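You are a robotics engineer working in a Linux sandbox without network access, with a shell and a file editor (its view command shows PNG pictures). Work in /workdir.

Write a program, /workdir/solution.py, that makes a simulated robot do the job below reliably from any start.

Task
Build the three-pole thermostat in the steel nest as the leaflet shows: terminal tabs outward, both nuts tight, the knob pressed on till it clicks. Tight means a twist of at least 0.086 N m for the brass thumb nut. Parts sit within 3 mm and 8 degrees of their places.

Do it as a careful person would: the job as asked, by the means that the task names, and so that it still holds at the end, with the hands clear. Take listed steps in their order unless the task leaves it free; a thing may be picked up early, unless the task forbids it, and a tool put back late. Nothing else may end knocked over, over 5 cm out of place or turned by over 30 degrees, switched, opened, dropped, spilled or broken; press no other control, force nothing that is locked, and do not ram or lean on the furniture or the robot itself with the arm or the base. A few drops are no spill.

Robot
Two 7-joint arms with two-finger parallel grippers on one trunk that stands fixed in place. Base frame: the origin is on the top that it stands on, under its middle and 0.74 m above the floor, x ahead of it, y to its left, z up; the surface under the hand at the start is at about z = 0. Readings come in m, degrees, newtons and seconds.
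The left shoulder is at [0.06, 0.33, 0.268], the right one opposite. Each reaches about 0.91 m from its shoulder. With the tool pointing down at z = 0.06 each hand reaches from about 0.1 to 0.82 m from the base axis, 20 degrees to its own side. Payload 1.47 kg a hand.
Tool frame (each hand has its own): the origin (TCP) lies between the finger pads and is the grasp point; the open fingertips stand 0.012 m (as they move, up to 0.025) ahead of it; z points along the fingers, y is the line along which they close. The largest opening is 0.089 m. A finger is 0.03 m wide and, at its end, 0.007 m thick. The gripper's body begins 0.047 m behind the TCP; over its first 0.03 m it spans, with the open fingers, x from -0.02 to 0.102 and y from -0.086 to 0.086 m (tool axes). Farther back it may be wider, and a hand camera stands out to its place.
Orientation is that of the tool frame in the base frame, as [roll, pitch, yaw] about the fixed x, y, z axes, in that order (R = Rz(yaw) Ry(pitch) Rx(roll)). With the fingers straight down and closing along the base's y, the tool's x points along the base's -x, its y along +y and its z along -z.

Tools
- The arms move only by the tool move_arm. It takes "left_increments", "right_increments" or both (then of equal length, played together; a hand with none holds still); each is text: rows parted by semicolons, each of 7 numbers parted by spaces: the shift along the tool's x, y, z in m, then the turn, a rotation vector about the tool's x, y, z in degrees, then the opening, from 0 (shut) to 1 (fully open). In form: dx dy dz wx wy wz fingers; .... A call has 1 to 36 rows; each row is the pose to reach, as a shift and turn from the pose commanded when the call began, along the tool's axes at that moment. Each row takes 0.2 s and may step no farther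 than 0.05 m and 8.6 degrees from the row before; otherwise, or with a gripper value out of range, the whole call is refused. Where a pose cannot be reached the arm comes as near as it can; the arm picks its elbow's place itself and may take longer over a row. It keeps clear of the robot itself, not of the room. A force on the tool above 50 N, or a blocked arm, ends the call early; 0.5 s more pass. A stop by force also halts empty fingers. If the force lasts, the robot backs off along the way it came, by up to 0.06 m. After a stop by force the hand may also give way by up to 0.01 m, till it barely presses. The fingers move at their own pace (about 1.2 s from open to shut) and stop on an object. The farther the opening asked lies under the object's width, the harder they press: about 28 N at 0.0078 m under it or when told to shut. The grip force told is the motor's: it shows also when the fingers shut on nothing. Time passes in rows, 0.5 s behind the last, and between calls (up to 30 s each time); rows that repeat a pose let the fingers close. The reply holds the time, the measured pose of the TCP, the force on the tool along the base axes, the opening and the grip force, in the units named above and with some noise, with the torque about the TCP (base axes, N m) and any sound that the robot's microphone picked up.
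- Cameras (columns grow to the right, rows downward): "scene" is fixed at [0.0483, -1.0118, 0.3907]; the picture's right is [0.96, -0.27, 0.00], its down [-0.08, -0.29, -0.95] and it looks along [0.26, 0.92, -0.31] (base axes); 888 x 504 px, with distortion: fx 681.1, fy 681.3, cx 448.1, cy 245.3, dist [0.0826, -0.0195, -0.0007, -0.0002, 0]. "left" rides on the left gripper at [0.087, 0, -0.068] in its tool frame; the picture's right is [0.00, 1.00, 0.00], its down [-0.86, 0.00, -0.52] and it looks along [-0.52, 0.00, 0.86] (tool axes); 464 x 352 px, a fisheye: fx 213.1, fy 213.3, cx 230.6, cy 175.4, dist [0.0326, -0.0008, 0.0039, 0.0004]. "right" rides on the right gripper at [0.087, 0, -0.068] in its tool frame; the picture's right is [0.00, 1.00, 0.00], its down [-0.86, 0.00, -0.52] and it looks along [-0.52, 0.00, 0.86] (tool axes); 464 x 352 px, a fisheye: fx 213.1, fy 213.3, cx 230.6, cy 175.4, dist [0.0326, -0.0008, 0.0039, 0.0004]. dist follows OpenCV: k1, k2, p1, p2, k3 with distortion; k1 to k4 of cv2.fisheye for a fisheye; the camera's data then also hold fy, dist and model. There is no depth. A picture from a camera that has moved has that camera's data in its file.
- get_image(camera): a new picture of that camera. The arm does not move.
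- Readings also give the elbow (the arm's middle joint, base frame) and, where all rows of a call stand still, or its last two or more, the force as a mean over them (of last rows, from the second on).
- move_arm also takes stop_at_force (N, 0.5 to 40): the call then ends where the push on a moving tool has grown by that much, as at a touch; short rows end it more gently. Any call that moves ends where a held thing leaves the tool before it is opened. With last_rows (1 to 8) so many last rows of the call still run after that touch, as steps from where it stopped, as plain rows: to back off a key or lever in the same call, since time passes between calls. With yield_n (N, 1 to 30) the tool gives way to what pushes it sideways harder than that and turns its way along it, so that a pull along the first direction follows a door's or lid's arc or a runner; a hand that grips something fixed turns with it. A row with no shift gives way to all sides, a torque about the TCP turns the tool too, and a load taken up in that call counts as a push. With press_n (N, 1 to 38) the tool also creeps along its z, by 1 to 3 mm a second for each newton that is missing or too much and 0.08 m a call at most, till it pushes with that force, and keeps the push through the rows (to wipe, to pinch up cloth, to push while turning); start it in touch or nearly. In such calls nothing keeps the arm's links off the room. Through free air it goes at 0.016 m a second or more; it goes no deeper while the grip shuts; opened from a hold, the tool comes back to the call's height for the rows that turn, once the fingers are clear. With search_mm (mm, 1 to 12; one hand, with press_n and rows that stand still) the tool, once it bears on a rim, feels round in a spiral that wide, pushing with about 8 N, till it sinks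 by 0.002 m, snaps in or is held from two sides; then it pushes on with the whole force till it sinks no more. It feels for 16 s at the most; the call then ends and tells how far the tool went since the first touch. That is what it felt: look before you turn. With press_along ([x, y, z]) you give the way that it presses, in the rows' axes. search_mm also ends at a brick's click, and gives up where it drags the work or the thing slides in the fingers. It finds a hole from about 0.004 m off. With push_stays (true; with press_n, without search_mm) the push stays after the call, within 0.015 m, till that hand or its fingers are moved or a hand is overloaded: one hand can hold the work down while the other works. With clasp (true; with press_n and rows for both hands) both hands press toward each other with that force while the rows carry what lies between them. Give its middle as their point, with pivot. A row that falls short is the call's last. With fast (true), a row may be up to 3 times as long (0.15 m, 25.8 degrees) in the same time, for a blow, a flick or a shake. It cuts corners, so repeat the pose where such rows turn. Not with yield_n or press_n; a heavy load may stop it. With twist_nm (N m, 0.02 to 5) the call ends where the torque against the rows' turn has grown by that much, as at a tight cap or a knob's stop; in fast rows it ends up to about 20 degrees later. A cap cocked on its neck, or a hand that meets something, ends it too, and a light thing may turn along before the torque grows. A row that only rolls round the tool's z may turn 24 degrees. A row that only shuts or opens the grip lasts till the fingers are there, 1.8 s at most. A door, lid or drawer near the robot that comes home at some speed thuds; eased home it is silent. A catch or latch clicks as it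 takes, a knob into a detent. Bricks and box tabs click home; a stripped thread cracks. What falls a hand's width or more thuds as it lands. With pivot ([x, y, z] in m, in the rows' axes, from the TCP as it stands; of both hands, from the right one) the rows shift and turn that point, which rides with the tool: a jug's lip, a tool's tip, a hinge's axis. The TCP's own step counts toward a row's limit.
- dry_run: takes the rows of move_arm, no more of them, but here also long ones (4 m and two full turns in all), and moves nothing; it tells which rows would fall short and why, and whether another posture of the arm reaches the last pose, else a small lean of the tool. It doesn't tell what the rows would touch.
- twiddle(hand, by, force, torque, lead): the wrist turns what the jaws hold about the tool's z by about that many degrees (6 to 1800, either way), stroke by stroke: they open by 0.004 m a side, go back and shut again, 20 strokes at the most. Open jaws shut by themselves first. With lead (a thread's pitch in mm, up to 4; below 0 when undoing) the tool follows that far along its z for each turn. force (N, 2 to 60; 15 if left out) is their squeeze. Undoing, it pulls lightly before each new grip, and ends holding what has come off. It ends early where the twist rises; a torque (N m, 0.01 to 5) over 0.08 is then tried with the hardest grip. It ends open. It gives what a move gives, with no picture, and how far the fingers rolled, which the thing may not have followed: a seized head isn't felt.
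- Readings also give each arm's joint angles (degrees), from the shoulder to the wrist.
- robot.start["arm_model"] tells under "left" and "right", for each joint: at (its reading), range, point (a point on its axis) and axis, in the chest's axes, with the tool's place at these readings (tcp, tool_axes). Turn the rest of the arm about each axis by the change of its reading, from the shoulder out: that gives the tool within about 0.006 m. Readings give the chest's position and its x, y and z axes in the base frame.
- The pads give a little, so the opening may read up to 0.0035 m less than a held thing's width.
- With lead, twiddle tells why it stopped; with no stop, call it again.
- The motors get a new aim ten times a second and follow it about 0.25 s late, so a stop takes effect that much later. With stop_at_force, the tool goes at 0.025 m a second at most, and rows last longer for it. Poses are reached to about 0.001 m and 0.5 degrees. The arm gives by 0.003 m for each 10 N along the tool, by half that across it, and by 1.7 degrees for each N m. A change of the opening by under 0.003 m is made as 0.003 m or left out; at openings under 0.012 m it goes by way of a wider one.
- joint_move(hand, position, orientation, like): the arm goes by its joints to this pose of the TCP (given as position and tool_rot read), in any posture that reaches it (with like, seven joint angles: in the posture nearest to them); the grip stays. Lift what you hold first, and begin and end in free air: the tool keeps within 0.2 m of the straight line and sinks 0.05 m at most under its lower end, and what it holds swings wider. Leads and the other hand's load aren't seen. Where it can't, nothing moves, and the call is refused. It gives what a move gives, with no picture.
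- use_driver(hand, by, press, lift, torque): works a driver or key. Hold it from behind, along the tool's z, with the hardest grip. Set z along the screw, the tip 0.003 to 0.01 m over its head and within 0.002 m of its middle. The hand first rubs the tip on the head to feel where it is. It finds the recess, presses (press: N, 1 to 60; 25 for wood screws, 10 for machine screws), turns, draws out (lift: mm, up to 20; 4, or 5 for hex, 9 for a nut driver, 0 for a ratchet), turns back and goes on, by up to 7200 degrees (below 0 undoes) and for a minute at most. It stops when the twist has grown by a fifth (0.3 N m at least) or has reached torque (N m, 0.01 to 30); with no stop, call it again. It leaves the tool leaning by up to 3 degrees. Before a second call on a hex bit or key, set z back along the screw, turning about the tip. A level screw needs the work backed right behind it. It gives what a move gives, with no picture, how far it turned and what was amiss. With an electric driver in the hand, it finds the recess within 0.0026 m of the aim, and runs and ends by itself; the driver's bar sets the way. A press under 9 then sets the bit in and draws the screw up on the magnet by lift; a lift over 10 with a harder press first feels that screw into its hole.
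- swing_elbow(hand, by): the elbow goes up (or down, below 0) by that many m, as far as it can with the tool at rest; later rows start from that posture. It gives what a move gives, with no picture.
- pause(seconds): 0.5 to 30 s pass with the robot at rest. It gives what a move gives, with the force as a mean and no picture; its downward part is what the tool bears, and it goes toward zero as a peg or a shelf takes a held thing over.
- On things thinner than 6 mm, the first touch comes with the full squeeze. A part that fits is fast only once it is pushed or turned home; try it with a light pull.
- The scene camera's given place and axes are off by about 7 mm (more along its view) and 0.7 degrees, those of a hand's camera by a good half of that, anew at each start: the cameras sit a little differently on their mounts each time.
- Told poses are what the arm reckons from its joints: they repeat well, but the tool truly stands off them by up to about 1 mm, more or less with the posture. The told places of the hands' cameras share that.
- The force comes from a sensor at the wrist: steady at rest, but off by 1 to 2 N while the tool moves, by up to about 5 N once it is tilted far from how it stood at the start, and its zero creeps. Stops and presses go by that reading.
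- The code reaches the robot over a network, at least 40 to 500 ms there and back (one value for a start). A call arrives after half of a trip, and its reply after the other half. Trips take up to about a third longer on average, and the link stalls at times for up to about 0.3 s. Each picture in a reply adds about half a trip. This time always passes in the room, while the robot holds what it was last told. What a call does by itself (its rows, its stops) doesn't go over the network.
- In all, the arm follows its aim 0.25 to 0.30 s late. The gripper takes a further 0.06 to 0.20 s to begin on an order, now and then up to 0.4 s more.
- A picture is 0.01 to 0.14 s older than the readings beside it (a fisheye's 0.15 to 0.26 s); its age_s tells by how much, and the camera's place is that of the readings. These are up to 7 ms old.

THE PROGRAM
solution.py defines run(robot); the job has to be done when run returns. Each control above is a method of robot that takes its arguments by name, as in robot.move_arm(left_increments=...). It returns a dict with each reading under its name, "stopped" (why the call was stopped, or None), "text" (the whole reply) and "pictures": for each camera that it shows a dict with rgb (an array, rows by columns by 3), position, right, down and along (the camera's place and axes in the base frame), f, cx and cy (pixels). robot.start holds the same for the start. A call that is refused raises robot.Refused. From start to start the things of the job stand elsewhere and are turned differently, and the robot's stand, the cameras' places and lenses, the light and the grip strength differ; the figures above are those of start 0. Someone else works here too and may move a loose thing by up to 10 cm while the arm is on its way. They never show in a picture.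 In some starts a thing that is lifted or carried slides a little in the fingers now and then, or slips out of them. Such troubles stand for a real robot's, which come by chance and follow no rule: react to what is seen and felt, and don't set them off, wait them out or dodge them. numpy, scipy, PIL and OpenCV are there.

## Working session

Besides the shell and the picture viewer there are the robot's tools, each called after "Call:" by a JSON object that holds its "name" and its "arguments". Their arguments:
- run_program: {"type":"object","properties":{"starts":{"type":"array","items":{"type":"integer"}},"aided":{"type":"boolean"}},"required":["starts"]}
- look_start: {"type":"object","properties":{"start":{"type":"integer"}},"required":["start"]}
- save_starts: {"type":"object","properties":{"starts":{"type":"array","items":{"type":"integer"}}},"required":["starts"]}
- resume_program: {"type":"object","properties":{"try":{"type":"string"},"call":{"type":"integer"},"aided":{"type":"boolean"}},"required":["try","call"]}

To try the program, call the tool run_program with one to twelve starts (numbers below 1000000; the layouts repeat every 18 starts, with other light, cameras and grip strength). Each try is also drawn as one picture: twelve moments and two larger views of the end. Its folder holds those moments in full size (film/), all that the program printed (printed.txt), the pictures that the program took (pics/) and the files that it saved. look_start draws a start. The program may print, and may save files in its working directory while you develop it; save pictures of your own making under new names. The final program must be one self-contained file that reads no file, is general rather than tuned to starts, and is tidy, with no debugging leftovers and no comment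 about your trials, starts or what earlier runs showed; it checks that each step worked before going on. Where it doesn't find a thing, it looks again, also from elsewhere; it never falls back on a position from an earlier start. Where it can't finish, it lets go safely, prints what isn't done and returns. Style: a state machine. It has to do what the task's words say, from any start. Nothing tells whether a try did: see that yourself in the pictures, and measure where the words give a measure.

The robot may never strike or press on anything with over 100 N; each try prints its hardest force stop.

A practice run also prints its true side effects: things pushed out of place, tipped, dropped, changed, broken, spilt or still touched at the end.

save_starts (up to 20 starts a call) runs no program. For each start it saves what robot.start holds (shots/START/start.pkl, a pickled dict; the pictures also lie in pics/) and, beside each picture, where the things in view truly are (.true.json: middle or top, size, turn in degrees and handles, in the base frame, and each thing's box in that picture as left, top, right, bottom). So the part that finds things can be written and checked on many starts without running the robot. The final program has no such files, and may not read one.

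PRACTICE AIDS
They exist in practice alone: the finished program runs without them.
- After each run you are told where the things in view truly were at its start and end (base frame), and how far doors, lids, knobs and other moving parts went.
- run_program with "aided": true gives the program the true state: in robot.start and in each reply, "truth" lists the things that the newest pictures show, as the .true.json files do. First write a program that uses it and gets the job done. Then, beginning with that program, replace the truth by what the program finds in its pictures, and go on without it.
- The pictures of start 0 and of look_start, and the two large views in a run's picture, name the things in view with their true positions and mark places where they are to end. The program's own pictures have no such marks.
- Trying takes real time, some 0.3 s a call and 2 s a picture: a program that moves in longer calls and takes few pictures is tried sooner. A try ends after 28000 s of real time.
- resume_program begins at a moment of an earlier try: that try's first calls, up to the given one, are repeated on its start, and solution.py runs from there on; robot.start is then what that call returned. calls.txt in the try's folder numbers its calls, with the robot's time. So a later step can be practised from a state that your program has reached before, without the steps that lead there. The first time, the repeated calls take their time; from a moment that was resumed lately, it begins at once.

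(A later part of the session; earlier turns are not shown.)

```bash
cd /workdir/dev; cat bench.py
```

```text
from steps import *
from itertools import islice
from scipy.spatial import KDTree

CLEAR, UPSET_RADIUS, NEST_RADIUS, DRAG = 0.85, 200.0, 85.0, 28.0

Plan = namedtuple("Plan", "cost arm thing grip hold opening goal turn")
Plan.__doc__ = """How a thing is taken ('hold' is the tool's pose in its frame) and the pose that it is brought to.
'turn' is its yaw in its seat, or None if the goal is a place on the mat. Without a grip the thing is dragged."""


def is_near(places, others, distance):
    """Whether the place, or each of the places, lies within the distance of any of the others."""
    offsets = places[..., None, :2] - np.reshape(others, (-1, 3))[:, :2]
    return np.any(np.linalg.norm(offsets, axis=-1) < distance, axis=-1)


def reach_of(view):
    return min(500.0, 2.0 * view.eye[2])


def leaflet_probes():
    """The leaflet's lower margin and the mat before it and beside its corners."""
    slope, x = np.array([0, np.cos(np.radians(55)), np.sin(np.radians(55))]), np.linspace(-1, 1, 24)
    groups = [(np.outer(200 * x, X) + 9 * slope, PAPER, 1), (np.outer(200 * x, X) - 9 * Y, MAT, 1)]
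    for side in SIDES:
        groups += [(np.outer(201 * side + 3 * x, X) + np.outer(12 + 6 * x, slope), PAPER, 0.4),
                   (np.outer(221 * side + 4 * x, X) + np.outer(-1 + 0 * x, Y), MAT, 0.4)]
    return Probes(groups)


def find_nest(views):
    found = []
    for view in views:
        scan = Scan(view, [])
        found += [scan.examine(NEST, pose, []) for pose in scan.candidates(NEST, [], 800)]
    return max((thing for thing in found if thing.score > SURE), key=lambda thing: thing.score, default=None)


def find_leaflet(views, nest):
    """The nest's pose with its y toward the leaflet, and the leaflet's pose; None if that is not seen."""
    probes, scans, best = leaflet_probes(), [Scan(view, []) for view in views], (0, None)
    places = np.array(list(product(np.arange(-180, 181, 6), np.arange(140, 301, 5), [0])), float)
    for scan in scans:
        scan.likeness[PAPER] = scan.likeness[[PAPER, MATERIALS.index("steel"), MATERIALS.index("silver")]].max(0)
    for half_turn, yaw in product((0, 180), (-5, -2.5, 0, 2.5, 5)):
        turned = nest.pose @ frame(yaw=half_turn)
        points = apply(turned, places[:, None] + probes.points @ rot(Z, yaw).T)
        scores = np.array([probes.score(*scan.read(points, probes.material)) for scan in scans])
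        totals = scores.sum(0) * (scores.max(0) > CLEAR)
        if totals.max() > best[0]:
            best = totals.max(), (turned, turned @ frame(places[np.argmax(totals)], yaw))
    log("leaflet", best[0], best[1] and to_twist(inv(best[1][0]) @ best[1][1]))  #dev
    return best[1]


def find_load(view, load, width, others):
    """Where the held thing is; it may have slid down in the fingers."""
    about, slack = view.tool @ frame((0, 0, fingertip(width) - 3)), (0.3, 0.3, 2, 0.2, 0.7, 0.5)
    fits = {slide: fit([view], load.kind.solids, raised(view.tool @ load.pose, -slide), slack, others, about, (6, 4, 3, 2, 2))
            for slide in (0, 4, 8)}
    return fits[max(fits, key=lambda slide: fits[slide].quality - 0.02 * slide)]


class Bench:
    """What is known of the bench: the furniture, the assembly so far and the loose things."""

    def __init__(self, arms):
        self.arms, self.assembly, self.loose = arms, [], []
        self.columns = [solid for arm in arms for solid in arm.column]
        self.furniture, self.furniture_cloud = [], np.zeros((0, 3))
        self.furnish(mast_model())
        self.spots, self.seen_from = np.zeros((0, 3)), np.zeros(0)
        self.shunned, self.upsets, self.suspects, self.inspected = [], [], [], []

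    def furnish(self, solids):
        self.furniture += solids
        self.furniture_cloud = surface(self.furniture, 18.0)

    def lay_out(self, nest_pose, leaflet_pose):
        """Take in where the nest and the furniture stand, and list the spots where a part might lie."""
        self.assembly = [Thing(NEST, nest_pose)]
        self.furnish(placed(leaflet_model(), leaflet_pose) + placed(board_model(), nest_pose))
        spots = apply(nest_pose, list(product(np.arange(-600, 601, 40), np.arange(-400, 401, 40), [8])))
        reach = np.min([np.linalg.norm((spots - arm.chain.shoulder)[:, :2], axis=1) for arm in self.arms], axis=0)
        free = gaps(self.fixed_solids, spots, 30) > 14
        self.spots = spots[free & (reach < 880) & (spots[:, 0] > -30)]
        self.seen_from = np.full(len(self.spots), np.inf)
        for arm in self.arms:
            arm.rest, arm.parked = self.resting_posture(arm), False

    def resting_posture(self, arm):
        """A posture in which the arm waits, drawn in and away from the nest."""
        shoulder, options = arm.chain.shoulder, []
        space = Space(arm, self.nest.cloud, self.furniture_cloud, self.other(arm).chain.shoulder[None])
        for outward, turn, height in product(range(-30, 51, 10), (0, 90, -90), (300, 370)):
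            bearing = outward * np.sign(shoulder[1])
            tool = pointing_down(shoulder * (1, 1, 0) + 280 * rot(Z, bearing) @ X + height * Z, bearing + turn)
            cost, joints = space.cost(tool, FULL_OPENING, 0)
            x, y, _ = apply(inv(self.nest.pose), tool[:3, 3])
            cost += abs(turn) / 30 + height / 20 - outward / 3 + max(0, 400 - np.hypot(x, y)) / 3
            options.append((cost if y < 340 else np.inf, joints))
        cost, joints = min(options, key=lambda option: option[0])
        return joints if np.isfinite(cost) else arm.joints

    @property
    def nest(self):
        return self.assembly[0]

    @property
    def fixed_solids(self):
        return self.furniture + self.columns + solids_of(self.assembly)

    @property
    def trays(self):
        return [thing for thing in self.loose if thing.kind in TRAYS]

    @property
    def parts(self):
        return [thing for thing in self.loose if thing.kind in PARTS]

    @property
    def wanted(self):
        return [kind for kind in PARTS if len(self.fitted(kind)) < kind.count]

    def fitted(self, kind):
        return [thing for thing in self.assembly if thing.kind is kind]

    def other(self, arm):
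        return self.arms[1 - self.arms.index(arm)]

    def space(self, arm, without=(), travelling=False):
        """The room for an arm to work in while the other rests, or to travel in now, clear above the assembly."""
        clouds, other = [thing.cloud for thing in self.assembly + self.loose if thing not in without], self.other(arm)
        if travelling:
            top = max(thing.cloud[:, 2].max() for thing in self.assembly)
            clouds.append(surface(placed([box("unknown", span(110), span(110), (0, top))], self.nest.pose), 9.0))
        limbs = surface(other.solids(other.joints if travelling else other.rest), 25.0)
        return Space(arm, np.concatenate(clouds), self.furniture_cloud, limbs, 8.0 * travelling)

    def seat(self, step):
        """Where the step's part is to sit, also if what takes it is still to come."""
        bases = self.fitted(step.base)
        return (bases[0].pose if bases else self.seat(step_for(step.base))) @ step.seat

    def from_nest(self, places):
        return np.linalg.norm((places - self.nest.place)[..., :2], axis=-1)

    def take_away(self, taken):
        """Strike a thing off the list, and whatever else was thought to lie in its place."""
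        self.loose = self.trays + [thing for thing in self.parts if gaps(taken.solids, thing.cloud, 5).min() > 0]

    def forget(self, place, radius):
        """Count the spots round a place as not yet seen."""
        self.seen_from[is_near(self.spots, [place], radius)] = np.inf

    def upset(self, kind, place):
        """Note that a part may have fallen near this place."""
        self.upsets.append((kind, place))
        self.inspected = [other for other in self.inspected if not is_near(other, [place], UPSET_RADIUS)]

    def is_upset(self, places):
        return is_near(places, [place for _, place in self.upsets], UPSET_RADIUS)

    def is_clear(self, thing):
        """Whether a part has been seen well enough to be sure how it lies."""
        return thing.score > CLEAR or thing.fallen or not self.is_upset(thing.place) or is_near(thing.place, self.inspected, 6)

    def expect(self, kind):
        """The places where a missing part is likeliest; the spots round them count as not yet seen."""
        upsets = [place for other, place in self.upsets if other is kind]
        homes = [tray.place for tray in self.trays if tray.kind.solids[0].material == kind.home]
        for place in upsets + homes:
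            self.forget(place, UPSET_RADIUS if upsets else 90)
        return upsets + homes or [self.nest.place]

    def in_the_way(self, arm, view):
        other = self.other(arm)
        return other.solids(other.joints) + (placed(arm.load.solids, view.tool) if arm.load else [])

    def take_in(self, arm, view, expected=None):
        """Bring the list of loose things up to date with a view; returns the expected one as it shows there."""
        self.loose = [thing for thing in self.loose if thing is not expected]
        fallen = [thing for thing in self.loose if thing.fallen]
        scan, reach = Scan(view, self.fixed_solids + self.in_the_way(arm, view) + solids_of(fallen)), reach_of(view)
        seen = np.all([scan.shows(self.spots + 22 * offset, reach) for offset in (X, Y, -X, -Y)], axis=0)
        self.seen_from[seen] = np.minimum(self.seen_from, np.linalg.norm(self.spots - view.eye, axis=1))[seen]
        self.merge(scan, TRAYS, [], reach)
        scan.cover([solid for tray in self.trays for solid in tray.solids[1:]])
        self.loose = self.trays + [thing for thing in self.parts if thing.kind in self.wanted]
        found = self.merge(scan, self.wanted, self.trays, reach)
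        return expected and self.find_again(scan, expected, found)

    def find_again(self, scan, expected, found):
        for thing in found:
            if np.linalg.norm(thing.place - expected.place) < 0.5 * expected.kind.radius + 10:
                return thing if thing.kind is expected.kind else None
        thing = scan.examine(expected.kind, expected.pose, self.trays)
        log("second look", show([thing]), thing.info)  #dev
        if thing.score < 0.8 * SURE:
            return None
        self.loose.append(thing)
        return thing

    def add_suspects(self, arm, view, kind):
        """List whatever looks like a fallen part of this kind and is not known as something else."""
        known = [thing for thing in self.parts if self.is_clear(thing)]
        scan = Scan(view, self.furniture + arm.column + self.in_the_way(arm, view) + solids_of(known))
        for place in scan.patches(kind, self.trays + self.assembly, reach_of(view)):
            listed = self.inspected + self.suspects + [thing.middle for thing in known]
            if self.is_upset(place) and is_near(place, self.spots, 90) and not is_near(place, listed, 0.5 * kind.radius + 5):
                self.suspects.append(place)

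    def study(self, spot, kind, views):
        """Replace what was thought to lie at the spot by what the views show there: this kind or one like it."""
        replaced = [thing for thing in self.parts if is_near(thing.middle, [spot], 6 if self.is_clear(thing) else 14)]
        self.loose = [thing for thing in self.loose if thing not in replaced]
        others, supports = solids_of(self.parts), self.trays + self.assembly
        kinds = [other for other in self.wanted if other.solids[0].material == kind.solids[0].material]
        scans = [Scan(view, others + self.furniture + self.columns) for view in views]
        thing = scans and find_anyhow(scans, kinds, spot, supports, others + solids_of(supports))
        log("studied", spot, len(views), thing and (show([thing]), tilt_of(thing.pose).round(), thing.middle))  #dev
        if not thing or thing.score < 0.45 + 0.1 * thing.kind.small or gaps(solids_of(self.assembly), thing.middle[None], 5)[0] < 1:
            self.inspected.append(spot)
            self.loose += [thing for thing in replaced if thing.score > 0.75 and not thing.fallen]
            return
        if thing.kind is NUT and any(old.fallen and old.pose[:3, 2] @ thing.pose[:3, 2] < 0 for old in replaced):
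            thing.pose = thing.pose @ OTHER_FACE
        floor = floor_under(thing.place[None], self.trays)[0][0]
        thing.fallen, thing.pixel = tilt_of(thing.pose) > 7 or thing.place[2] > floor + 3, 0.7
        if not thing.fallen:
            thing.pose = frame((*thing.middle[:2], floor), yaw_of(thing.pose))
        self.take_away(thing)
        self.loose.append(thing)
        self.inspected.append(thing.place)

    def stays_seated(self, view):
        """Whether the view shows the part fitted last in its seat."""
        last = self.assembly[-1]
        return fit([view], last.kind.solids, last.pose, (2, 2, 1, 1, 1, 2), solids_of(self.assembly[:-1])).quality > 0.3

    def still_lies(self, thing, view):
        """Whether the view shows the fallen thing in its place, which is then corrected."""
        others = solids_of([other for other in self.loose + self.assembly if other is not thing])
        found = fit([view], thing.kind.whole, thing.pose, (1, 1, 0.01, 0.01, 0.01, 1), others, reaches=(4, 3, 2, 2))
        log("lies", to_twist(inv(frame(thing.place)) @ found.pose @ inv(thing.pose) @ frame(thing.place)), found.quality, found.count)  #dev
        thing.pose = found.pose
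        return found.quality > 0.35 + 0.1 * thing.kind.small or found.count < 8

    def merge(self, scan, kinds, trays, reach):
        """Drop the things that the scan belies and add those that it shows anew or more finely."""
        old = {thing: scan.colour(thing, trays) for thing in self.loose if thing.kind in kinds and not thing.fallen}
        belied = [thing for thing, colour in old.items() if colour < 0.33 and scan.shows(thing.cloud, reach).mean() > 0.7]
        self.loose = [thing for thing in self.loose if thing not in belied]
        found = [thing for thing in scan.things(kinds, trays, reach, belied) if is_near(thing.place, self.spots, 90)]
        for new in found:
            rivals = [thing for thing in self.loose if thing in old and (thing.kind is new.kind and new.kind in TRAYS or
                      gaps(thing.solids, new.cloud, 5).min() < 1)]
            if all(new.score > thing.score * (new.pixel / thing.pixel) ** 0.5 - 0.12 or old[thing] < 0.45 for thing in rivals):
                self.loose = [thing for thing in self.loose if thing not in rivals] + [new]
        return [thing for thing in found if thing in self.loose]

    def register(self, view, base, others):
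        """How far off the assembly stands in this view; the base part's own play is taken up as well."""
        solids = solids_of(self.assembly)
        whole = fit([view], solids, frame(), (2, 2, 0.5, 0.15, 0.15, 1), others, frame(base.place))
        if whole.quality < 0.4:
            raise Trouble("the assembly does not look as it should")
        rest = placed(solids_of([thing for thing in self.assembly if thing is not base]), whole.pose) + others
        part = fit([view], base.kind.solids, whole.pose @ base.pose, (0.3, 0.3, 0.1, 0.02, 0.02, 0.3), rest, reaches=(3, 2, 2))
        log("register", to_twist(inv(frame(base.place)) @ whole.pose @ frame(base.place)), whole.quality, whole.count, "base", to_twist(inv(whole.pose @ base.pose) @ part.pose), part.quality, part.count)  #dev
        if base is not self.nest:
            base.pose = inv(whole.pose) @ part.pose
        return whole.pose

    def next_spot(self, hints):
        """The spot nearest to the hints that has not been seen well, and a height to look at it from."""
        if not np.any(self.seen_from > 320):
            self.forget(self.nest.place, np.inf)
        closely = self.is_upset(self.spots) | np.all(self.seen_from <= 470)
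        unseen = self.seen_from > np.where(closely, 320, 470)
        distance = np.min([np.linalg.norm(self.spots - hint, axis=1) for hint in hints], axis=0)
        nearest = np.argmin(np.where(unseen, distance, np.inf))
        self.seen_from[is_near(self.spots, [self.spots[nearest]], 60)] = 320
        return self.spots[nearest], 160 if closely[nearest] else 250

    def over_nest(self, arm, height):
        """A pose over the empty nest, with the fingers closing along its length if they can."""
        space, options = self.space(arm), []
        for yaw in range(0, 360, 15):
            tool = self.nest.pose @ pointing_down(10 * rot(Z, yaw) @ X + height * Z, yaw)
            cost, joints = space.cost(tool, FULL_OPENING, 0)
            if np.isfinite(cost) and not self.is_shunned(arm, tool):
                options.append((cost + self.effort(arm, tool, joints) + abs(wrap(yaw - 90, 180)), tool))
        if not options:
            raise Trouble(f"the {arm.name} hand does not reach the nest")
        return min(options, key=lambda option: option[0])[1]

    def is_shunned(self, arm, tool):
        """Whether the arm has already failed at this pose."""
        return any(arm is other and np.linalg.norm((tool - pose)[:2, 3]) < 25 and apart(tool, pose)[1] < 12
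                   for other, pose in self.shunned)

    def effort(self, arm, tool, joints):
        """The cost of getting an arm from where it is to a posture."""
        change = np.linalg.norm(tool[:2, 3] - arm.pose[:2, 3]) / 30 + apart(tool, arm.pose)[1] / 12
        crossing = max(0, -tool[1, 3] * np.sign(arm.chain.shoulder[1]) - 120) / 8
        return min(change, 15) + abs(joints[6] - arm.joints[6]) / 30 + crossing + 15 * arm.parked

    def viewpoint(self, spot, height, turn=0.0):
        """An arm and a pose from which it sees the spot well, or None."""
        for leans in ((0,), (25, -20), (45,)):
            options = []
            for arm in self.arms:
                space = self.space(arm)
                for yaw, lean in product(np.arange(0, 360, 30.0) + turn, leans):
                    tool = pointing_down(spot, yaw, lean) @ frame((0, 0, -height))
                    cost, joints = space.cost(tool, FULL_OPENING, 0)
                    if np.isfinite(cost) and not self.is_shunned(arm, tool):
                        options.append((cost + self.effort(arm, tool, joints), arm, tool))
            if options:
                return min(options, key=lambda option: option[0])[1:]
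        return None

    def close_up(self, spot, nearest, eyes):
        """An arm and a pose from which it sees the spot from near by and from another side than the eyes, or None."""
        options = []
        for arm in self.arms:
            space = self.space(arm)
            for yaw, lean, distance in product(range(0, 360, 20), (-20, 0), (nearest, nearest + 55)):
                tool = pointing_down(spot + 5 * Z, yaw, lean) @ frame((0, 0, -distance))
                cost, joints = space.cost(tool, FULL_OPENING, 0)
                turn = min([120] + [abs(wrap(yaw - np.degrees(np.arctan2(*(eye - spot)[1::-1])))) for eye in eyes])
                if np.isfinite(cost) and turn > 30 and not self.is_shunned(arm, tool):
                    options.append((cost + 2 * self.effort(arm, tool, joints) + lean + distance - turn, arm, tool))
        return min(options, key=lambda option: option[0])[1:] if options else None

    def picks(self, thing, grips, leans):
        """All ways to take the thing, as plans that lack their goal."""
        for arm in self.arms:
            space = self.space(arm, without=[thing])
            for grip, lean in product(grips, leans):
                for yaw, (slack, extra) in product(grip.yaws, ((14, 0), (7, 15))):
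                    hold, opening = tool_for(grip, yaw, lean), min(grip.width + slack, FULL_OPENING)
                    tool = thing.pose @ hold
                    if self.is_shunned(arm, tool) or lean and gaps(placed(hand_volume(opening), hold), thing.kind.cloud, 5).min() < 0.3:
                        continue
                    cost, joints = space.cost(tool, opening, max(60, thing.kind.height + 25 - grip.tip))
                    if np.isfinite(cost):
                        cost += extra + abs(lean) + self.effort(arm, tool, joints)
                        yield Plan(cost, arm, thing, grip, hold, opening, None, None), joints, space

    def plan(self, step, things):
        """The best plan for one of the things: to its seat if that can be done, else to a handier place."""
        things = sorted(things, key=lambda thing: -thing.score)
        standing, fallen = ([thing for thing in things if thing.fallen == flag] for flag in (False, True))
        for plans in ((self.plan_to_seat(step, thing) for thing in standing if thing.kind is step.kind),
                      (self.plan_to_shift(step if thing.kind is step.kind else step_for(thing.kind), thing) for thing in standing[:3]),
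                      map(self.plan_to_right, fallen), map(self.plan_to_drag, things[:3])):
            plans = [plan for plan in plans if plan]
            if plans:
                return min(plans, key=lambda plan: plan.cost - 60 * plan.thing.score)
        return None

    def plan_to_seat(self, step, thing):
        """The easiest way to take the thing and seat it in the same grip, or None."""
        seat, plans = self.seat(step), []
        for turn in range(0, 360, step.kind.period or 90):
            grip = step.grip._replace(shift=step.grip.shift * np.cos(np.radians(turn)))
            for plan, joints, space in self.picks(thing, [grip], (0,)):
                yaw = turn if step.kind.period else turn + yaw_of(pointing_down(Z, 0) @ inv(plan.hold))
                goal = seat @ frame(yaw=yaw)
                cost, end = space.cost(raised(goal @ plan.hold, step.short + 1), grip.width + step.release, 80)
                if np.isfinite(cost) and not self.is_shunned(plan.arm, goal @ plan.hold):
                    cost += plan.cost + abs(end[6] - joints[6]) / 12 + 20 * (turn % 180 > 0)
                    plans.append(plan._replace(cost=cost, goal=goal, turn=yaw))
        return min(plans, key=lambda plan: plan.cost, default=None)

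    def plan_to_shift(self, step, thing):
        """The easiest way to take the thing anyhow and put it where it can be taken properly, or None."""
        for leans in ((0,), (15, -15, 30, -30), (-36, -42, 45)):
            picks = [plan for plan, _, _ in self.picks(thing, [step.grip], leans)]
            picks += [plan._replace(cost=plan.cost + 25) for plan, _, _ in self.picks(thing, SPARE_GRIPS[thing.kind], leans)]
            for plan in sorted(picks, key=lambda plan: plan.cost)[:4]:
                for goal in islice(self.free_places(plan, thing.pose[:3, :3]), 8):
                    loose, self.loose = self.loose, [other for other in self.loose if other is not thing]
                    onward, self.loose = self.plan_to_seat(step, Thing(thing.kind, goal)), loose
                    if onward:
                        return plan._replace(goal=goal)
        return None

    def plan_to_right(self, thing):
        """The easiest way to take a fallen thing and put it on the bare mat, upright if that can be done; or None."""
        spaces = [self.space(arm, without=[thing]) for arm in self.arms]
        floor = floor_under(thing.place[None], self.trays)[0][0]
        for slack in (9, 4):
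            options = []
            for (cost, tool, width, rotation), space in product(pinches(thing, spaces[0].things, floor, slack), spaces):
                opening = min(width + slack, FULL_OPENING)
                awkward, joints = space.cost(tool, opening, 50)
                if np.isfinite(awkward) and not self.is_shunned(space.arm, tool):
                    cost += awkward / 2 + self.effort(space.arm, tool, joints)
                    grip, hold = Grip(ALL_ROUND, width, 0), inv(thing.pose) @ tool
                    options.append((Plan(cost, space.arm, thing, grip, hold, opening, None, None), rotation))
            for plan, rotation in sorted(options, key=lambda option: option[0].cost)[:20]:
                for goal in self.free_places(plan, rotation):
                    return plan._replace(goal=goal)
        return None

    def plan_to_drag(self, thing):
        """The easiest way to put the shut fingertips on the thing and draw it toward more room, or None."""
        heights, points = thing.cloud[:, 2], self.space(self.arms[0], without=[thing]).things
        top, tree = thing.cloud[heights > heights.max() - 1].mean(0), KDTree(points[points[:, 2] > heights.min() + 3, :2])
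        ways = DRAG * rot(Z, np.arange(0, 360, 30.0)) @ X
        way, plans = ways[np.argmax(np.min([tree.query((top + k * ways)[:, :2])[0] / k for k in (0.5, 1)], axis=0))], []
        for arm in self.arms:
            space = self.space(arm, without=[thing] + [other for other in self.parts if other.fallen])
            for yaw, shift in product(range(0, 360, 15), (0, 12, -12, 17, -17)):
                tool = pointing_down(top - Z, yaw) @ frame((shift, 0, -fingertip(0)))
                cost, joints = space.cost(tool, 0, 50)
                if np.isfinite(cost) and not self.is_shunned(arm, tool):
                    cost += space.cost(frame(way) @ tool, 0, 50)[0] + self.effort(arm, tool, joints) + abs(shift)
                    plans.append(Plan(cost, arm, thing, None, inv(thing.pose) @ tool, 0, frame(way) @ thing.pose, None))
        return min((plan for plan in plans if np.isfinite(plan.cost)), key=lambda plan: plan.cost, default=None)

    def free_places(self, plan, rotation):
        """Poses on the bare mat, the handiest first, in which the plan's grip can put its thing down."""
        kind, space = plan.thing.kind, self.space(plan.arm, without=[plan.thing])
        spots = self.spots[np.isfinite(self.seen_from)] * (1, 1, 0)
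        obstacles = np.concatenate([space.things, surface(self.fixed_solids, 18.0)])
        room = KDTree(obstacles[obstacles[:, 2] < 250, :2]).query(spots[:, :2])[0] - kind.radius
        room[self.from_nest(spots) < 110 + kind.radius] = 0
        costs = np.linalg.norm(spots - plan.thing.place, axis=1) + self.from_nest(spots)
        costs += 3 * abs(np.linalg.norm((spots - plan.arm.chain.shoulder)[:, :2], axis=1) - 450) - 8 * np.minimum(room, 60)
        for spot in spots[np.argsort(np.where(room > 25, costs, np.inf))[:min(8, np.sum(room > 25))]]:
            goals = [kind.resting(spot, rot(Z, turn) @ rotation) for turn in range(-135, 181, 45)]
            options = [(space.cost(goal @ plan.hold, plan.opening, 70)[0] + apart(goal, plan.thing.pose)[1] / 10, goal) for goal in goals]
            yield from (goal for cost, goal in sorted(options, key=lambda option: option[0])
                        if cost < 75 and not self.is_shunned(plan.arm, goal @ plan.hold))
```

```bash
cd /workdir/dev; cat job.py
```

```text
from bench import *
from collections import Counter

MOST_TRIES = {"orient": 5, "search": 36, "approach": 20, "align": 14, "insert": 7, "check": 8, "tighten": 4, "click": 4,
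              "inspect": 16, "recover": 12}
HOVER = 12.0
PECKING_RADII = (1.1, 1.8, 0.8, 2.4)
NUT_TORQUE, NUT_LEVEL, THREAD_PITCH, LEAST_RUN, LONGEST_RUN = 0.14, 5.5, 0.8, 1950, 3300
KNOB_PUSHES = (12, 21, 29, 36, 42, 47)


class Job:
    """The state machine: each state is a method that returns the next one."""

    def __init__(self, robot):
        self.link = Link(robot)
        self.arms = [Arm(self.link, name) for name in ("left", "right")]
        self.bench, self.todo, self.tries = Bench(self.arms), list(STEPS), Counter()
        self.overviews = [(arm, arm.view_of(arm.first_picture)) for arm in self.arms]
        self.uncalibrated, self.arm, self.plan = list(self.arms), self.arms[0], None
        self.hints, self.offset, self.seat, self.source = [], frame(), frame(), frame()
        self.mishaps, self.given_up = 0, False

    def run(self, state):
        while state:
            self.tries[state.__name__] += 1
            if self.tries[state.__name__] > MOST_TRIES.get(state.__name__, np.inf):
                state = self.report if self.given_up else self.give_up
            log("==", state.__name__, self.todo[0].name if self.todo else "")  #dev
            DEV["state"] = state.__name__  #dev
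            try:
                state = state()
            except Trouble as trouble:
                print(f"{state.__name__}: {trouble}")
                log("TROUBLE", trouble)  #dev
                state = self.recover

    @property
    def step(self):
        return self.todo[0]

    def park(self, arm):
        if not arm.parked:
            self.bench.space(arm, travelling=True).travel(arm.chain.forward(arm.rest), FULL_OPENING)
            arm.parked = True

    def bring(self, arm, goal, opening):
        """Clear the other arm away and take this one to the goal."""
        self.park(self.bench.other(arm))
        self.arm = arm
        self.bench.shunned.append((arm, goal))
        self.bench.space(arm, travelling=True).travel(goal, opening)
        self.bench.shunned.pop()

    def orient(self):
        """Find the nest and the leaflet, whose side tells which way round the thermostat is built."""
        views = [view for _, view in self.overviews]
        nest = find_nest(views)
        layout = nest and find_leaflet(views, nest)
        if layout:
            self.bench.lay_out(*layout)
            return self.calibrate
        for arm in self.arms:
            arm.turn_wrist(-40 * np.sign(arm.rest[6]))
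            self.overviews.append((arm, arm.look()))
        return self.orient

    def calibrate(self):
        """Measure a camera's mount from the fingers' outline against the bright nest."""
        bench, nest = self.bench, self.bench.nest
        arm = min(self.uncalibrated, key=lambda arm: np.linalg.norm(arm.pose[:3, 3] - nest.place))
        self.bring(arm, bench.over_nest(arm, 250), FULL_OPENING)
        view, mount = arm.look(), arm.mount
        if len(self.uncalibrated) == 2:
            seen = (find_nest([view]) or nest).pose
            nest.pose = seen @ frame(yaw=180 * (apart(seen, nest.pose)[1] > 90))
            bench.take_in(arm, view)
        self.bring(arm, bench.over_nest(arm, 50), FULL_OPENING)
        bench.shunned.append((arm, arm.aim))
        close_view = arm.calibrate(nest.solids)
        views = [view for owner, view in self.overviews if owner is arm] + [view, close_view]
        for view in views:
            view.pose = view.tool @ arm.mount
        found = fit(views[-2:], NEST.solids, nest.pose, (5, 5, 0.01, 0.01, 0.01, 2))
        log("nest", to_twist(inv(nest.pose) @ found.pose), found.quality)  #dev
        if found.quality < 0.5:
            arm.mount = mount
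            raise Trouble("the nest is not where it was seen")
        nest.pose = found.pose
        if len(self.uncalibrated) == 2:
            bench.loose = []
        for view in views[:-1]:
            bench.take_in(arm, view)
        self.uncalibrated.remove(arm)
        bench.shunned.clear()
        return self.calibrate if self.uncalibrated else self.choose

    def choose(self):
        """Plan how to fetch the next part."""
        if self.given_up or not self.todo:
            return self.withdraw
        bench = self.bench
        log(show(bench.loose))  #dev
        if is_near(bench.nest.place, bench.suspects, NEST_RADIUS):
            return self.inspect
        crowding = [thing for thing in bench.parts if bench.from_nest(thing.place) < NEST_RADIUS
                    and (thing.fallen or thing.kind in (BRACKET, NUT, KNOB))]
        due = [thing for thing in bench.parts if thing.kind is self.step.kind]
        self.plan = bench.plan(self.step, crowding) or bench.plan(self.step, due)
        if due and not self.plan:
            bench.shunned.clear()
        return self.approach if self.plan else self.inspect if bench.suspects else self.search

    def search(self):
        """Look at the nearest stretch of the bench that has not been seen well."""
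        bench = self.bench
        self.hints = self.hints or bench.expect(self.step.kind)
        spot, height = bench.next_spot(self.hints)
        viewpoint = bench.viewpoint(spot, height, 7.0 * self.tries["search"])
        log("search", spot, height, viewpoint is not None)  #dev
        if viewpoint:
            self.bring(*viewpoint, FULL_OPENING)
            view = self.arm.look()
            bench.take_in(self.arm, view)
            bench.add_suspects(self.arm, view, self.step.kind)
            bench.suspects.sort(key=lambda place: -min(np.linalg.norm(place - hint) for hint in self.hints))
            log("suspects", np.round(bench.suspects).tolist())  #dev
        return self.choose

    def inspect(self):
        """Look at a doubtful place from three sides, to learn what is there and how it lies."""
        bench, spot, views = self.bench, self.bench.suspects.pop(), []
        nearest = max(65, 1.6 * self.step.kind.reach)
        while len(views) < 3 and (viewpoint := bench.close_up(spot, nearest, [view.eye for view in views])):
            self.bring(*viewpoint, FULL_OPENING)
            views.append(self.arm.look())
            bench.take_in(self.arm, views[-1])
        bench.study(spot, self.step.kind, views)
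        return self.choose

    def doubt(self, thing):
        """Have the place of a thing inspected next."""
        self.bench.suspects.append(np.array([*thing.middle[:2], max(0, thing.cloud[:, 2].min())]))
        return self.inspect

    def approach(self):
        """Hover over the part and look at it from near by."""
        plan, arm, bench = self.plan, self.plan.arm, self.bench
        tool = plan.thing.pose @ plan.hold
        rise = max(plan.thing.cloud[:, 2].max() + 25, 52) - lowest(placed(hand_volume(plan.opening), tool))
        log("plan", arm.name, show([plan.thing]), plan.grip and plan.grip[1:], plan.opening, "cost", plan.cost, plan.turn, to_twist(plan.goal), "leans", *[np.degrees(np.arctan2(T[2, 0], -T[2, 2])).round() for T in (tool, plan.goal @ plan.hold)])  #dev
        self.bring(arm, drawn_back(tool, rise), plan.opening)
        if plan.thing.fallen:
            self.source = plan.goal
            if not bench.still_lies(plan.thing, arm.look()):
                return self.doubt(plan.thing)
            return self.grasp if plan.grip else self.drag
        thing = bench.take_in(arm, arm.look(), plan.thing)
        log("shown", show([thing] if thing else []), thing and getattr(thing, "info", None))  #dev
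        if not thing:
            self.hints = [plan.thing.place, *(self.hints or bench.expect(self.step.kind))]
            bench.forget(plan.thing.place, 130)
            return self.doubt(plan.thing) if is_near(plan.thing.place, [place for _, place in bench.upsets], 25) else self.choose
        if not bench.is_clear(thing):
            return self.doubt(thing)
        self.plan, self.source = bench.plan(self.step, [thing]), thing.pose
        if not self.plan:
            return self.choose
        distance, angle = apart(thing.pose @ self.plan.hold, tool)
        if self.plan.arm is not arm or distance > 12 or angle > 20:
            return self.approach
        return self.grasp if self.plan.grip else self.drag

    def miss(self, kind, place):
        """Note that a part has gone astray near this place."""
        self.bench.upset(kind, place * (1, 1, 0))
        self.hints = []

    def drag(self):
        """Draw a part out of a place that is too cramped to grip it there."""
        plan, arm = self.plan, self.arm
        arm.feel(raised(plan.thing.pose @ plan.hold, -3), 3, step=3)
        arm.follow(line(arm.aim, frame(plan.goal[:3, 3] - plan.thing.place) @ arm.aim, 2.5), press_n=3)
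        arm.aim = arm.pose
        arm.go(raised(arm.aim, 50))
        self.bench.take_away(plan.thing)
        self.miss(plan.thing.kind, plan.thing.place)
        return self.doubt(Thing(plan.thing.kind, plan.goal))

    def grasp(self):
        plan, arm = self.plan, self.arm
        tool = plan.thing.pose @ plan.hold
        arm.opening = plan.opening
        arm.go(drawn_back(tool, max(0, (arm.aim - tool)[2, 3])))
        arm.go(drawn_back(tool, max(4, plan.thing.cloud[:, 2].max() + 4 - lowest(placed(hand_volume(plan.opening), tool)))))
        blocked = arm.feel(tool, 9, step=3) and apart(arm.pose, tool)[0] > 2.5
        if not blocked:
            arm.grip(0)
        log("width", arm.width, "tool off", to_twist(inv(tool) @ arm.pose))  #dev
        if blocked or abs(arm.width - plan.grip.width + 0.5) > 2.5:
            self.bench.shunned.append((arm, tool))
            self.bench.take_away(plan.thing)
            self.miss(plan.thing.kind, plan.thing.place)
            raise Trouble(f"the fingers did not get hold of the {plan.thing.kind.name}")
        aside = (inv(arm.pose) @ plan.thing.pose - inv(plan.hold))[:3, 3] * (1, 0, 1)
        arm.load = Thing(plan.thing.kind, frame(aside) @ inv(plan.hold))
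        self.bench.take_away(plan.thing)
        self.mishaps = 0
        return self.carry

    def locate_load(self, view):
        arm = self.arm
        held = find_load(view, arm.load, arm.width, solids_of(self.bench.assembly + self.bench.loose))
        log("held", to_twist(inv(view.tool) @ held.pose @ inv(arm.load.pose)), held.quality, held.count)  #dev
        if held.quality > 0.35:
            arm.load.pose = inv(view.tool) @ held.pose

    def carry(self):
        arm, plan = self.arm, self.plan
        self.bring(arm, raised(plan.goal @ inv(arm.load.pose), 50 if plan.turn is None else self.step.entry + HOVER), 0)
        self.make_sure_of_load()
        return self.set_down if plan.turn is None else self.align

    def make_sure_of_load(self):
        if self.arm.width < self.plan.grip.width - 4:
            raise Trouble(f"the {self.arm.load.kind.name} has left the fingers")

    def locate_seat(self, view, part_pose):
        base = self.bench.fitted(self.step.base)[0]
        self.offset = self.bench.register(view, base, placed(self.step.kind.solids, part_pose))
        self.seat = self.offset @ base.pose @ self.step.seat @ frame(yaw=self.plan.turn)

    def align(self):
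        """See how the part sits in the fingers and where its seat is, and bring the one over the other."""
        arm, step = self.arm, self.step
        view = arm.look()
        self.make_sure_of_load()
        self.locate_load(view)
        self.locate_seat(view, view.tool @ arm.load.pose)
        error = to_twist(inv(self.seat) @ view.tool @ arm.load.pose)
        log("correction", error)  #dev
        if np.linalg.norm(error[:2]) < 2.5 and np.linalg.norm(error[3:]) < 2:
            return self.insert
        arm.go(raised(self.seat @ inv(arm.load.pose), step.entry + HOVER))
        return self.align

    def height_of_load(self):
        return (inv(self.seat) @ self.arm.pose @ self.arm.load.pose)[2, 3]

    def touch(self, aside):
        """Lift the part a little and lower it, shifted aside, till it bears; returns its height over the seat."""
        arm, height = self.arm, self.height_of_load()
        tool, lift = self.seat @ inv(arm.load.pose) @ frame(aside), np.clip(self.step.entry + HOVER - height, 0, 5)
        arm.move([raised(arm.aim, lift), raised(tool, height + lift)])
        lifted = self.height_of_load() - height  #dev
        arm.feel(raised(tool, -10), 6)
        first = self.height_of_load()  #dev
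        height = (inv(self.seat) @ arm.press(8) @ arm.load.pose)[2, 3]
        log("touch", aside[:2], "lift %.1f: %.1f %.1f %.1f" % (lifted, first, height, self.height_of_load()), "off", (inv(self.seat) @ arm.pose @ arm.load.pose)[:2, 3], "F", arm.force)  #dev
        self.make_sure_of_load()
        return height

    def insert(self):
        """Lower the part into its seat; while it lands on the rim, try again a little to each side."""
        arm, step, attempt = self.arm, self.step, self.tries["insert"] - 1
        self.link.sounds.clear()
        if step.kind in (TERMINAL, BRIDGE, NUT):
            slide = self.touch(3 * (-1) ** attempt * Y) - step.entry
            arm.load.pose = frame(slide * Z) @ arm.load.pose
        ring = rot(Z, np.array([0, 120, 240, 60, 180, 300]) + 30 * attempt) @ X * PECKING_RADII[attempt % 4]
        for aside in (np.zeros(3), *ring):
            if self.touch(aside) < step.short + min(3.0, (step.entry - step.short) / 2):
                return self.tighten if step.kind is NUT else self.release
        arm.go(raised(arm.aim, step.entry + HOVER - self.height_of_load()))
        if attempt == 2:
            return self.put_aside
        return self.align

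    def turn_nut(self, way, **options):
        """Twiddle one way till something stops it; returns what that was and how far the fingers rolled.
        Each run begins at a level where the fingers clear the bracket and still reach a nut that is right down."""
        arm, grip, stopped, rolled = self.arm, self.step.grip, None, 0.0
        level = self.bench.seat(self.step)[2, 3] + NUT_LEVEL + fingertip(grip.width)
        while not stopped and rolled < LONGEST_RUN:
            arm.grip(grip.width + self.step.release)
            arm.aim = arm.pose
            arm.go(raised(arm.aim, level - arm.aim[2, 3]))
            log("level", arm.pose[2, 3] - level)  #dev
            stopped = arm.use("twiddle", by=1800 * way, lead=THREAD_PITCH * way, **options)
            rolled += max(abs(self.link.latest.get("fingers rolled", 0)), 100)
        arm.opening = arm.width
        log("rolled", rolled)  #dev
        return stopped or "", rolled

    def tighten(self):
        """Run the nut down its thread till the wrist feels the torque; undo one that binds or does not take."""
        arm, plan = self.arm, self.plan
        arm.load = None
        stopped, rolled = self.turn_nut(1, torque=NUT_TORQUE)
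        if "torque" in stopped and rolled > LEAST_RUN:
            return self.release
        if "come off" not in self.turn_nut(-1)[0]:
            return self.tighten
        arm.grip(0)
        if arm.feel(raised(arm.aim, HOVER + 2), 4):
            return self.tighten
        arm.load = Thing(NUT, inv(plan.hold))
        self.plan = plan._replace(turn=plan.turn + yaw_of(inv(self.seat) @ arm.pose @ arm.load.pose))
        return self.turn_over if "torque" not in stopped and self.bench.is_upset(self.source[:3, 3]) else self.align

    def turn_over(self):
        """A nut that has fallen and does not take lies on its other face, which looks the same."""
        self.arm.load.pose, self.source = self.arm.load.pose @ OTHER_FACE, self.source @ OTHER_FACE
        self.plan = self.plan._replace(goal=self.plan.goal @ OTHER_FACE, hold=inv(self.arm.load.pose))
        return self.put_aside

    def release(self):
        arm, step = self.arm, self.step
        arm.grip(self.plan.grip.width + step.release)
        arm.load = None
        arm.go(raised(arm.aim, step.kind.height - self.plan.grip.tip + 12))
        return self.click if step.kind is KNOB else self.check

    def click(self):
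        """Press on the knob with shut fingers, harder and harder, till it snaps home."""
        arm = self.arm
        top = self.seat @ self.plan.hold
        top[:3, 3] = apply(self.seat, (0, 0, KNOB.height + fingertip(0)))
        arm.opening = 0
        arm.go(raised(top, 12))
        arm.grip(0)
        zero = arm.force
        arm.feel(raised(top, -6), 4)
        for push in KNOB_PUSHES:
            force = arm.force - zero
            shift = frame((force[0] / 3.5, force[1] / 3.5, (force[2] - push - 3 * self.tries["click"] + 3) / 2.6))
            if self.link.heard("snap") or arm.follow(line(arm.aim, shift @ arm.aim, 1.5) + [shift @ arm.aim] * 2):
                break
            log("push", push, arm.force - zero, (arm.pose - top)[:3, 3])  #dev
        arm.go(raised(arm.aim, 45))
        arm.opening = 60
        arm.go(raised(top, 18))
        return self.check if self.link.heard("snap") else self.click

    def check(self):
        """See that the part sits in its seat; in doubt look again from elsewhere, then take it up anew."""
        arm, step, bench = self.arm, self.step, self.bench
        view = arm.look()
        self.locate_seat(view, self.seat)
        others = placed(solids_of(bench.assembly), self.offset)
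        found = max((fit([view], step.kind.solids, raised(self.seat, height), (0.4, 0.4, 2, 1, 1, 2), others,
                         reaches=(5, 3, 2, 2)) for height in (0, 3, 6)), key=lambda found: found.quality)
        log("seated", to_twist(inv(self.seat) @ found.pose), found.quality, found.count)  #dev
        if found.quality > 0.45 and abs((inv(self.seat) @ found.pose)[2, 3]) < min(3.2, 0.55 * step.entry):
            return self.go_on
        log("NOT SEATED")  #dev
        if self.tries["check"] % 2 or step.kind in (NUT, KNOB):
            arm.go(raised(arm.aim, max(10, 118 - arm.aim[2, 3])))
            arm.turn_wrist(-35 * np.sign(arm.joints[6]))
            return self.check
        if found.quality < 0.45:
            self.miss(step.kind, self.seat[:3, 3])
            raise Trouble(f"the {step.kind.name} is not in its seat")
        self.plan = self.plan._replace(thing=Thing(step.kind, found.pose), opening=self.plan.grip.width + step.release)
        return self.grasp

    def go_on(self):
        """Count the part to the assembly and turn to the next step."""
        step, bench = self.todo.pop(0), self.bench
        bench.assembly.append(Thing(step.kind, bench.seat(step)))
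        bench.shunned.clear()
        bench.suspects.clear()
        self.tries.clear()
        self.hints = []
        return self.choose

    def put_aside(self):
        """Change the plan so that the held part goes to a free place, or else back to where it was taken."""
        self.bench.shunned.append((self.arm, self.plan.goal @ self.plan.hold))
        goal = next(self.bench.free_places(self.plan, self.source[:3, :3]), self.source)
        self.plan = self.plan._replace(goal=goal, turn=None)
        return self.carry

    def set_down(self):
        """Put the part on a free place, to be taken anew."""
        arm, plan = self.arm, self.plan
        tool = plan.goal @ inv(arm.load.pose)
        arm.feel(raised(tool, HOVER + 3), 6, step=5)
        arm.feel(raised(tool, -5), 5)
        if (arm.pose - tool)[2, 3] > 9 and self.mishaps < 5:
            raise Trouble(f"the place for the {arm.load.kind.name} is not free")
        arm.grip(plan.opening)
        thing, arm.load = Thing(arm.load.kind, plan.goal), None
        thing.fallen = thing.kind.settled([thing.pose])[0] > 6
        if not thing.fallen:
            thing.pose = frame(thing.place * (1, 1, 0) + Z * thing.cloud[:, 2].min(), yaw_of(thing.pose))
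        if plan.thing.fallen or thing.fallen:
            self.miss(thing.kind, thing.place)
        self.bench.loose.append(thing)
        return self.doubt(thing) if thing.fallen else self.choose

    def recover(self):
        """With a part in the fingers try again, then put it aside, then put it down; else let go and survey."""
        arm = self.arm
        if not self.bench.assembly:
            return self.report if self.given_up else self.orient
        if arm.load and arm.width > self.plan.grip.width - 4:
            self.mishaps += 1
            arm.grip(0)
            if self.mishaps < 5:
                self.bench.space(arm, travelling=True).lift(LEVELS[1])
                return self.carry if self.mishaps == 1 else self.put_aside
            held = arm.aim @ arm.load.pose
            self.plan = self.plan._replace(goal=arm.load.kind.resting(held[:3, 3] * (1, 1, 0), held[:3, :3]))
            return self.set_down
        if arm.load:
            self.miss(arm.load.kind, arm.pose[:3, 3])
            self.bench.shunned.clear()
            arm.load = None
        arm.grip(arm.width + 5)
        self.bench.space(arm, travelling=True).lift(LEVELS[2])
        arm.grip(FULL_OPENING)
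        if self.given_up or not self.todo:
            return self.withdraw
        return self.calibrate if self.uncalibrated else self.survey

    def survey(self):
        """Look at what has happened. The capsule only lies in its seat, so a falling part may have knocked it out."""
        bench, view = self.bench, self.arm.look()
        over_nest = bench.from_nest(view.tool[:3, 3]) < NEST_RADIUS
        if over_nest and bench.assembly[-1].kind is CAPSULE and not bench.stays_seated(view):
            self.miss(CAPSULE, bench.assembly.pop().place)
            self.todo.insert(0, step_for(CAPSULE))
        bench.take_in(self.arm, view)
        bench.add_suspects(self.arm, view, self.step.kind)
        log("suspects", np.round(bench.suspects).tolist())  #dev
        return self.choose

    def give_up(self):
        self.given_up, self.mishaps = True, 1
        self.tries = Counter(recover=6)
        return self.recover

    def withdraw(self):
        self.park(self.arm)
        return self.report

    def report(self):
        print("Not done: " + ", ".join(step.name for step in self.todo) if self.todo else "The thermostat is built.")


def run(robot):
    DEV["file"] = open("log.txt", "w")  #dev
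    job = Job(robot)
    DEV["job"] = job  #dev
    job.run(job.orient)
```

```bash
cd /workdir/dev; cat devlog.py; cat ls.sh; ls ../runs | tail -15; grep -n -B6 -A3 "near -20" ../runs/044*255*/log.txt | cut -c1-220
```

```text
from kin import *
from vis import *
import pickle, time, builtins
import cv2
np.set_printoptions(precision=2,suppress=True,linewidth=220,legacy='1.25')
DEV=dict(count=0,calls=0,time=0.0,file=None,t0=time.time(),state='',job=None,save=True)
def log(*a):
    if DEV['file'] is None: return
    print('%4d %6.1f'%(DEV['calls'],DEV['time']),*['%.2f'%x if isinstance(x,float) else x for x in a],file=DEV['file'],flush=True)
def guard():
    if DEV['file'] is not None and (time.time()-DEV['t0']>DEV.get('most',2700) or time.process_time()-DEV.get('cpu',0)>120): raise RuntimeError('practice time guard')
def log_call(link,control,args):
    guard()
    r=link.latest; DEV['calls']+=1; DEV['time']=r['time']
    DEV['cpu']=time.process_time()
    h=args.get('hand') or ('left' if 'left_increments' in args else 'right')
    extra=[l[:150] if DEV['calls']>60 else l for l in r['text'].split('\n') if l and not l.startswith(('left_','right_','chest','time','truth','left joints','right joints','stops so far','hardest press'))]
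    opt={k:v for k,v in args.items() if not k.endswith('increments') and k not in('hand','position','orientation','like')}
    if control=='move_arm' and DEV.get('q') is not None and DEV['q'][0]==h and abs(np.array(r[h+'_joint angles'])-DEV['q'][1]).max()>25: log('      q',np.round(r[h+'_joint angles']))
    b=DEV['job'].bench if DEV['job'] else None
    if b:
        a=b.arms[h=='right']; g=gaps(a.limbs(a.joints),b.furniture_cloud,50).min()
        if g<8: log('      near %.0f'%g,control,h,a.joints.round())
        if control=='joint_move' and abs(a.joints-args['like']).max()>8: log('      jm off',(a.joints-args['like']).round())
        DEV['jm']=DEV.get('jm',0)+(control=='joint_move')
    DEV['q']=h,np.array(r[h+'_joint angles'])
    if extra or opt: log('      ~',control,opt,'z %.1f'%(r[h+'_position'][2]*1000),'F',r[h+'_wrist_force'],'w %.1f'%(r[h+'_gripper_width']*1000),extra)
def pack(things): return [(t.kind.name,t.pose,t.score,t.pixel,t.fallen) for t in things]
def keep(view,arm,truth):
    DEV['count']+=1; DEV['calls']+=1
    if DEV['file'] is None or not DEV['save']: return
    b=DEV['job'].bench
    d=dict(view.__dict__); d['rgb']=cv2.imencode('.png',view.rgb.astype(np.uint8))[1]; d['hand']=[tuple(s) for s in view.hand]
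    d.update(truth=truth,arm=arm.name,width=arm.width,load=pack([arm.load] if arm.load else []),assembly=pack(b.assembly),loose=pack(b.loose),
             furniture=[tuple(s) for s in b.furniture],other=[tuple(s) for s in b.other(arm).solids(b.other(arm).joints)])
    name='%03d_%s'%(DEV['count'],DEV['state']); pickle.dump(d,open(name+'.pkl','wb')); log('      picture',name,'wall %.0f cpu %.0f'%(time.time()-DEV['t0'],time.process_time()))
    odd=[(t['name'].split()[-1][:4],np.round(np.array(t['centre'])*1000).astype(int).tolist(),t['tilt']) for t in truth or [] if t.get('tilt',0)>4 and t['name'].split()[-1] not in('leaflet',)]
    if odd and odd!=DEV.get('odd'): log('true tilted',odd)
    DEV['odd']=odd or DEV.get('odd')
    for t in truth or []:
        k=t['name'].split()[-1]; old=DEV.setdefault('first',{})
        if arm.load and k==arm.load.kind.name:
            P=view.tool@arm.load.pose; c=apply(P,(arm.load.kind.cloud.max(0)+arm.load.kind.cloud.min(0))/2); d=np.array(t['centre'])*1000-c
            if np.linalg.norm(d)<15: log('true load off',d@view.tool[:3,:3],'yaw',wrap(t['yaw']-yaw_of(P),arm.load.kind.period or 1e-6),'h',1000*(t['foot_top_z'][1]-t['foot_top_z'][0]))
def show(things): return ' '.join('%s(%.0f,%.0f,%.0f|%.2f)'%(t.kind.name[:4]+'*'*int(t.fallen),*t.place[:2],yaw_of(t.pose),t.score) for t in things)
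#!/bin/bash
# ls.sh RUN_startN FROM TO : stray log
awk -v a=${2:-0} -v b=${3:-9999} '$1>=a && $1<=b' /workdir/runs/$1/log.txt | grep "studied\|TROUBLE\|tilted\|DROP\|plan.*\*\|plan.*None\|give_up\|leant\| rolled \| lies \[\|suspects \[\[\|NOT SEATED\|width.*off${X:+\|$X}" | grep -v "width 1[04].[0-9]0 \|width 9.[89]\|width 13.9\|~ twiddle" | sed 's/array//; s/  */ /g; s/^ \([0-9]*\) [0-9.]* /\1 /; s/stopped in row.*left the tool.*/LEFT TOOL/' | cut -c1-${W:-165}
043_start0
043_start10
043_start13
044_start230
044_start231
044_start232
044_start233
044_start234
044_start235
044_start236
044_start237
044_start239
044_start255
044_start257
044_start273
802- 651 1990.9 == go_on nut 2
803- 651 1990.9 == choose knob
804- 651 1990.9 blue(596,40,170|0.94) yell(560,-149,31|0.88) knob(156,238,-0|0.78)
805- 651 1990.9 == approach knob
806- 651 1990.9 plan left knob(156,238,-0|0.78) (28, 6, 0.0, 0.0) 42 cost 75.44 None [245.18 -76.45   0.     0.    -0.   -90.  ] leans -30.00 -30.00
807- 651 1990.9 route right [435. -30. 159.] [ 340. -330.  300.] [ -0. -40.   0. 139.   0.  80.   0.]
808: 655 2013.7       near -20 move_arm right [ 36. -45. -25. 138. -18.  84.  20.]
809- 655 2013.7 elbow 18.88 [ 36. -45. -25. 138. -18.  84.  20.]
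810- 656 2015.0       ~ swing_elbow {'by': 0.01887797020488307} z 299.7 F [0.2, -0.3, -0.1] w 88.7 []
811- 656 2015.0 elbow now None [ 19. -41. -14. 139.  -9.  81.  10.] (0.5926595440065022, 0.37835787275115423)
```

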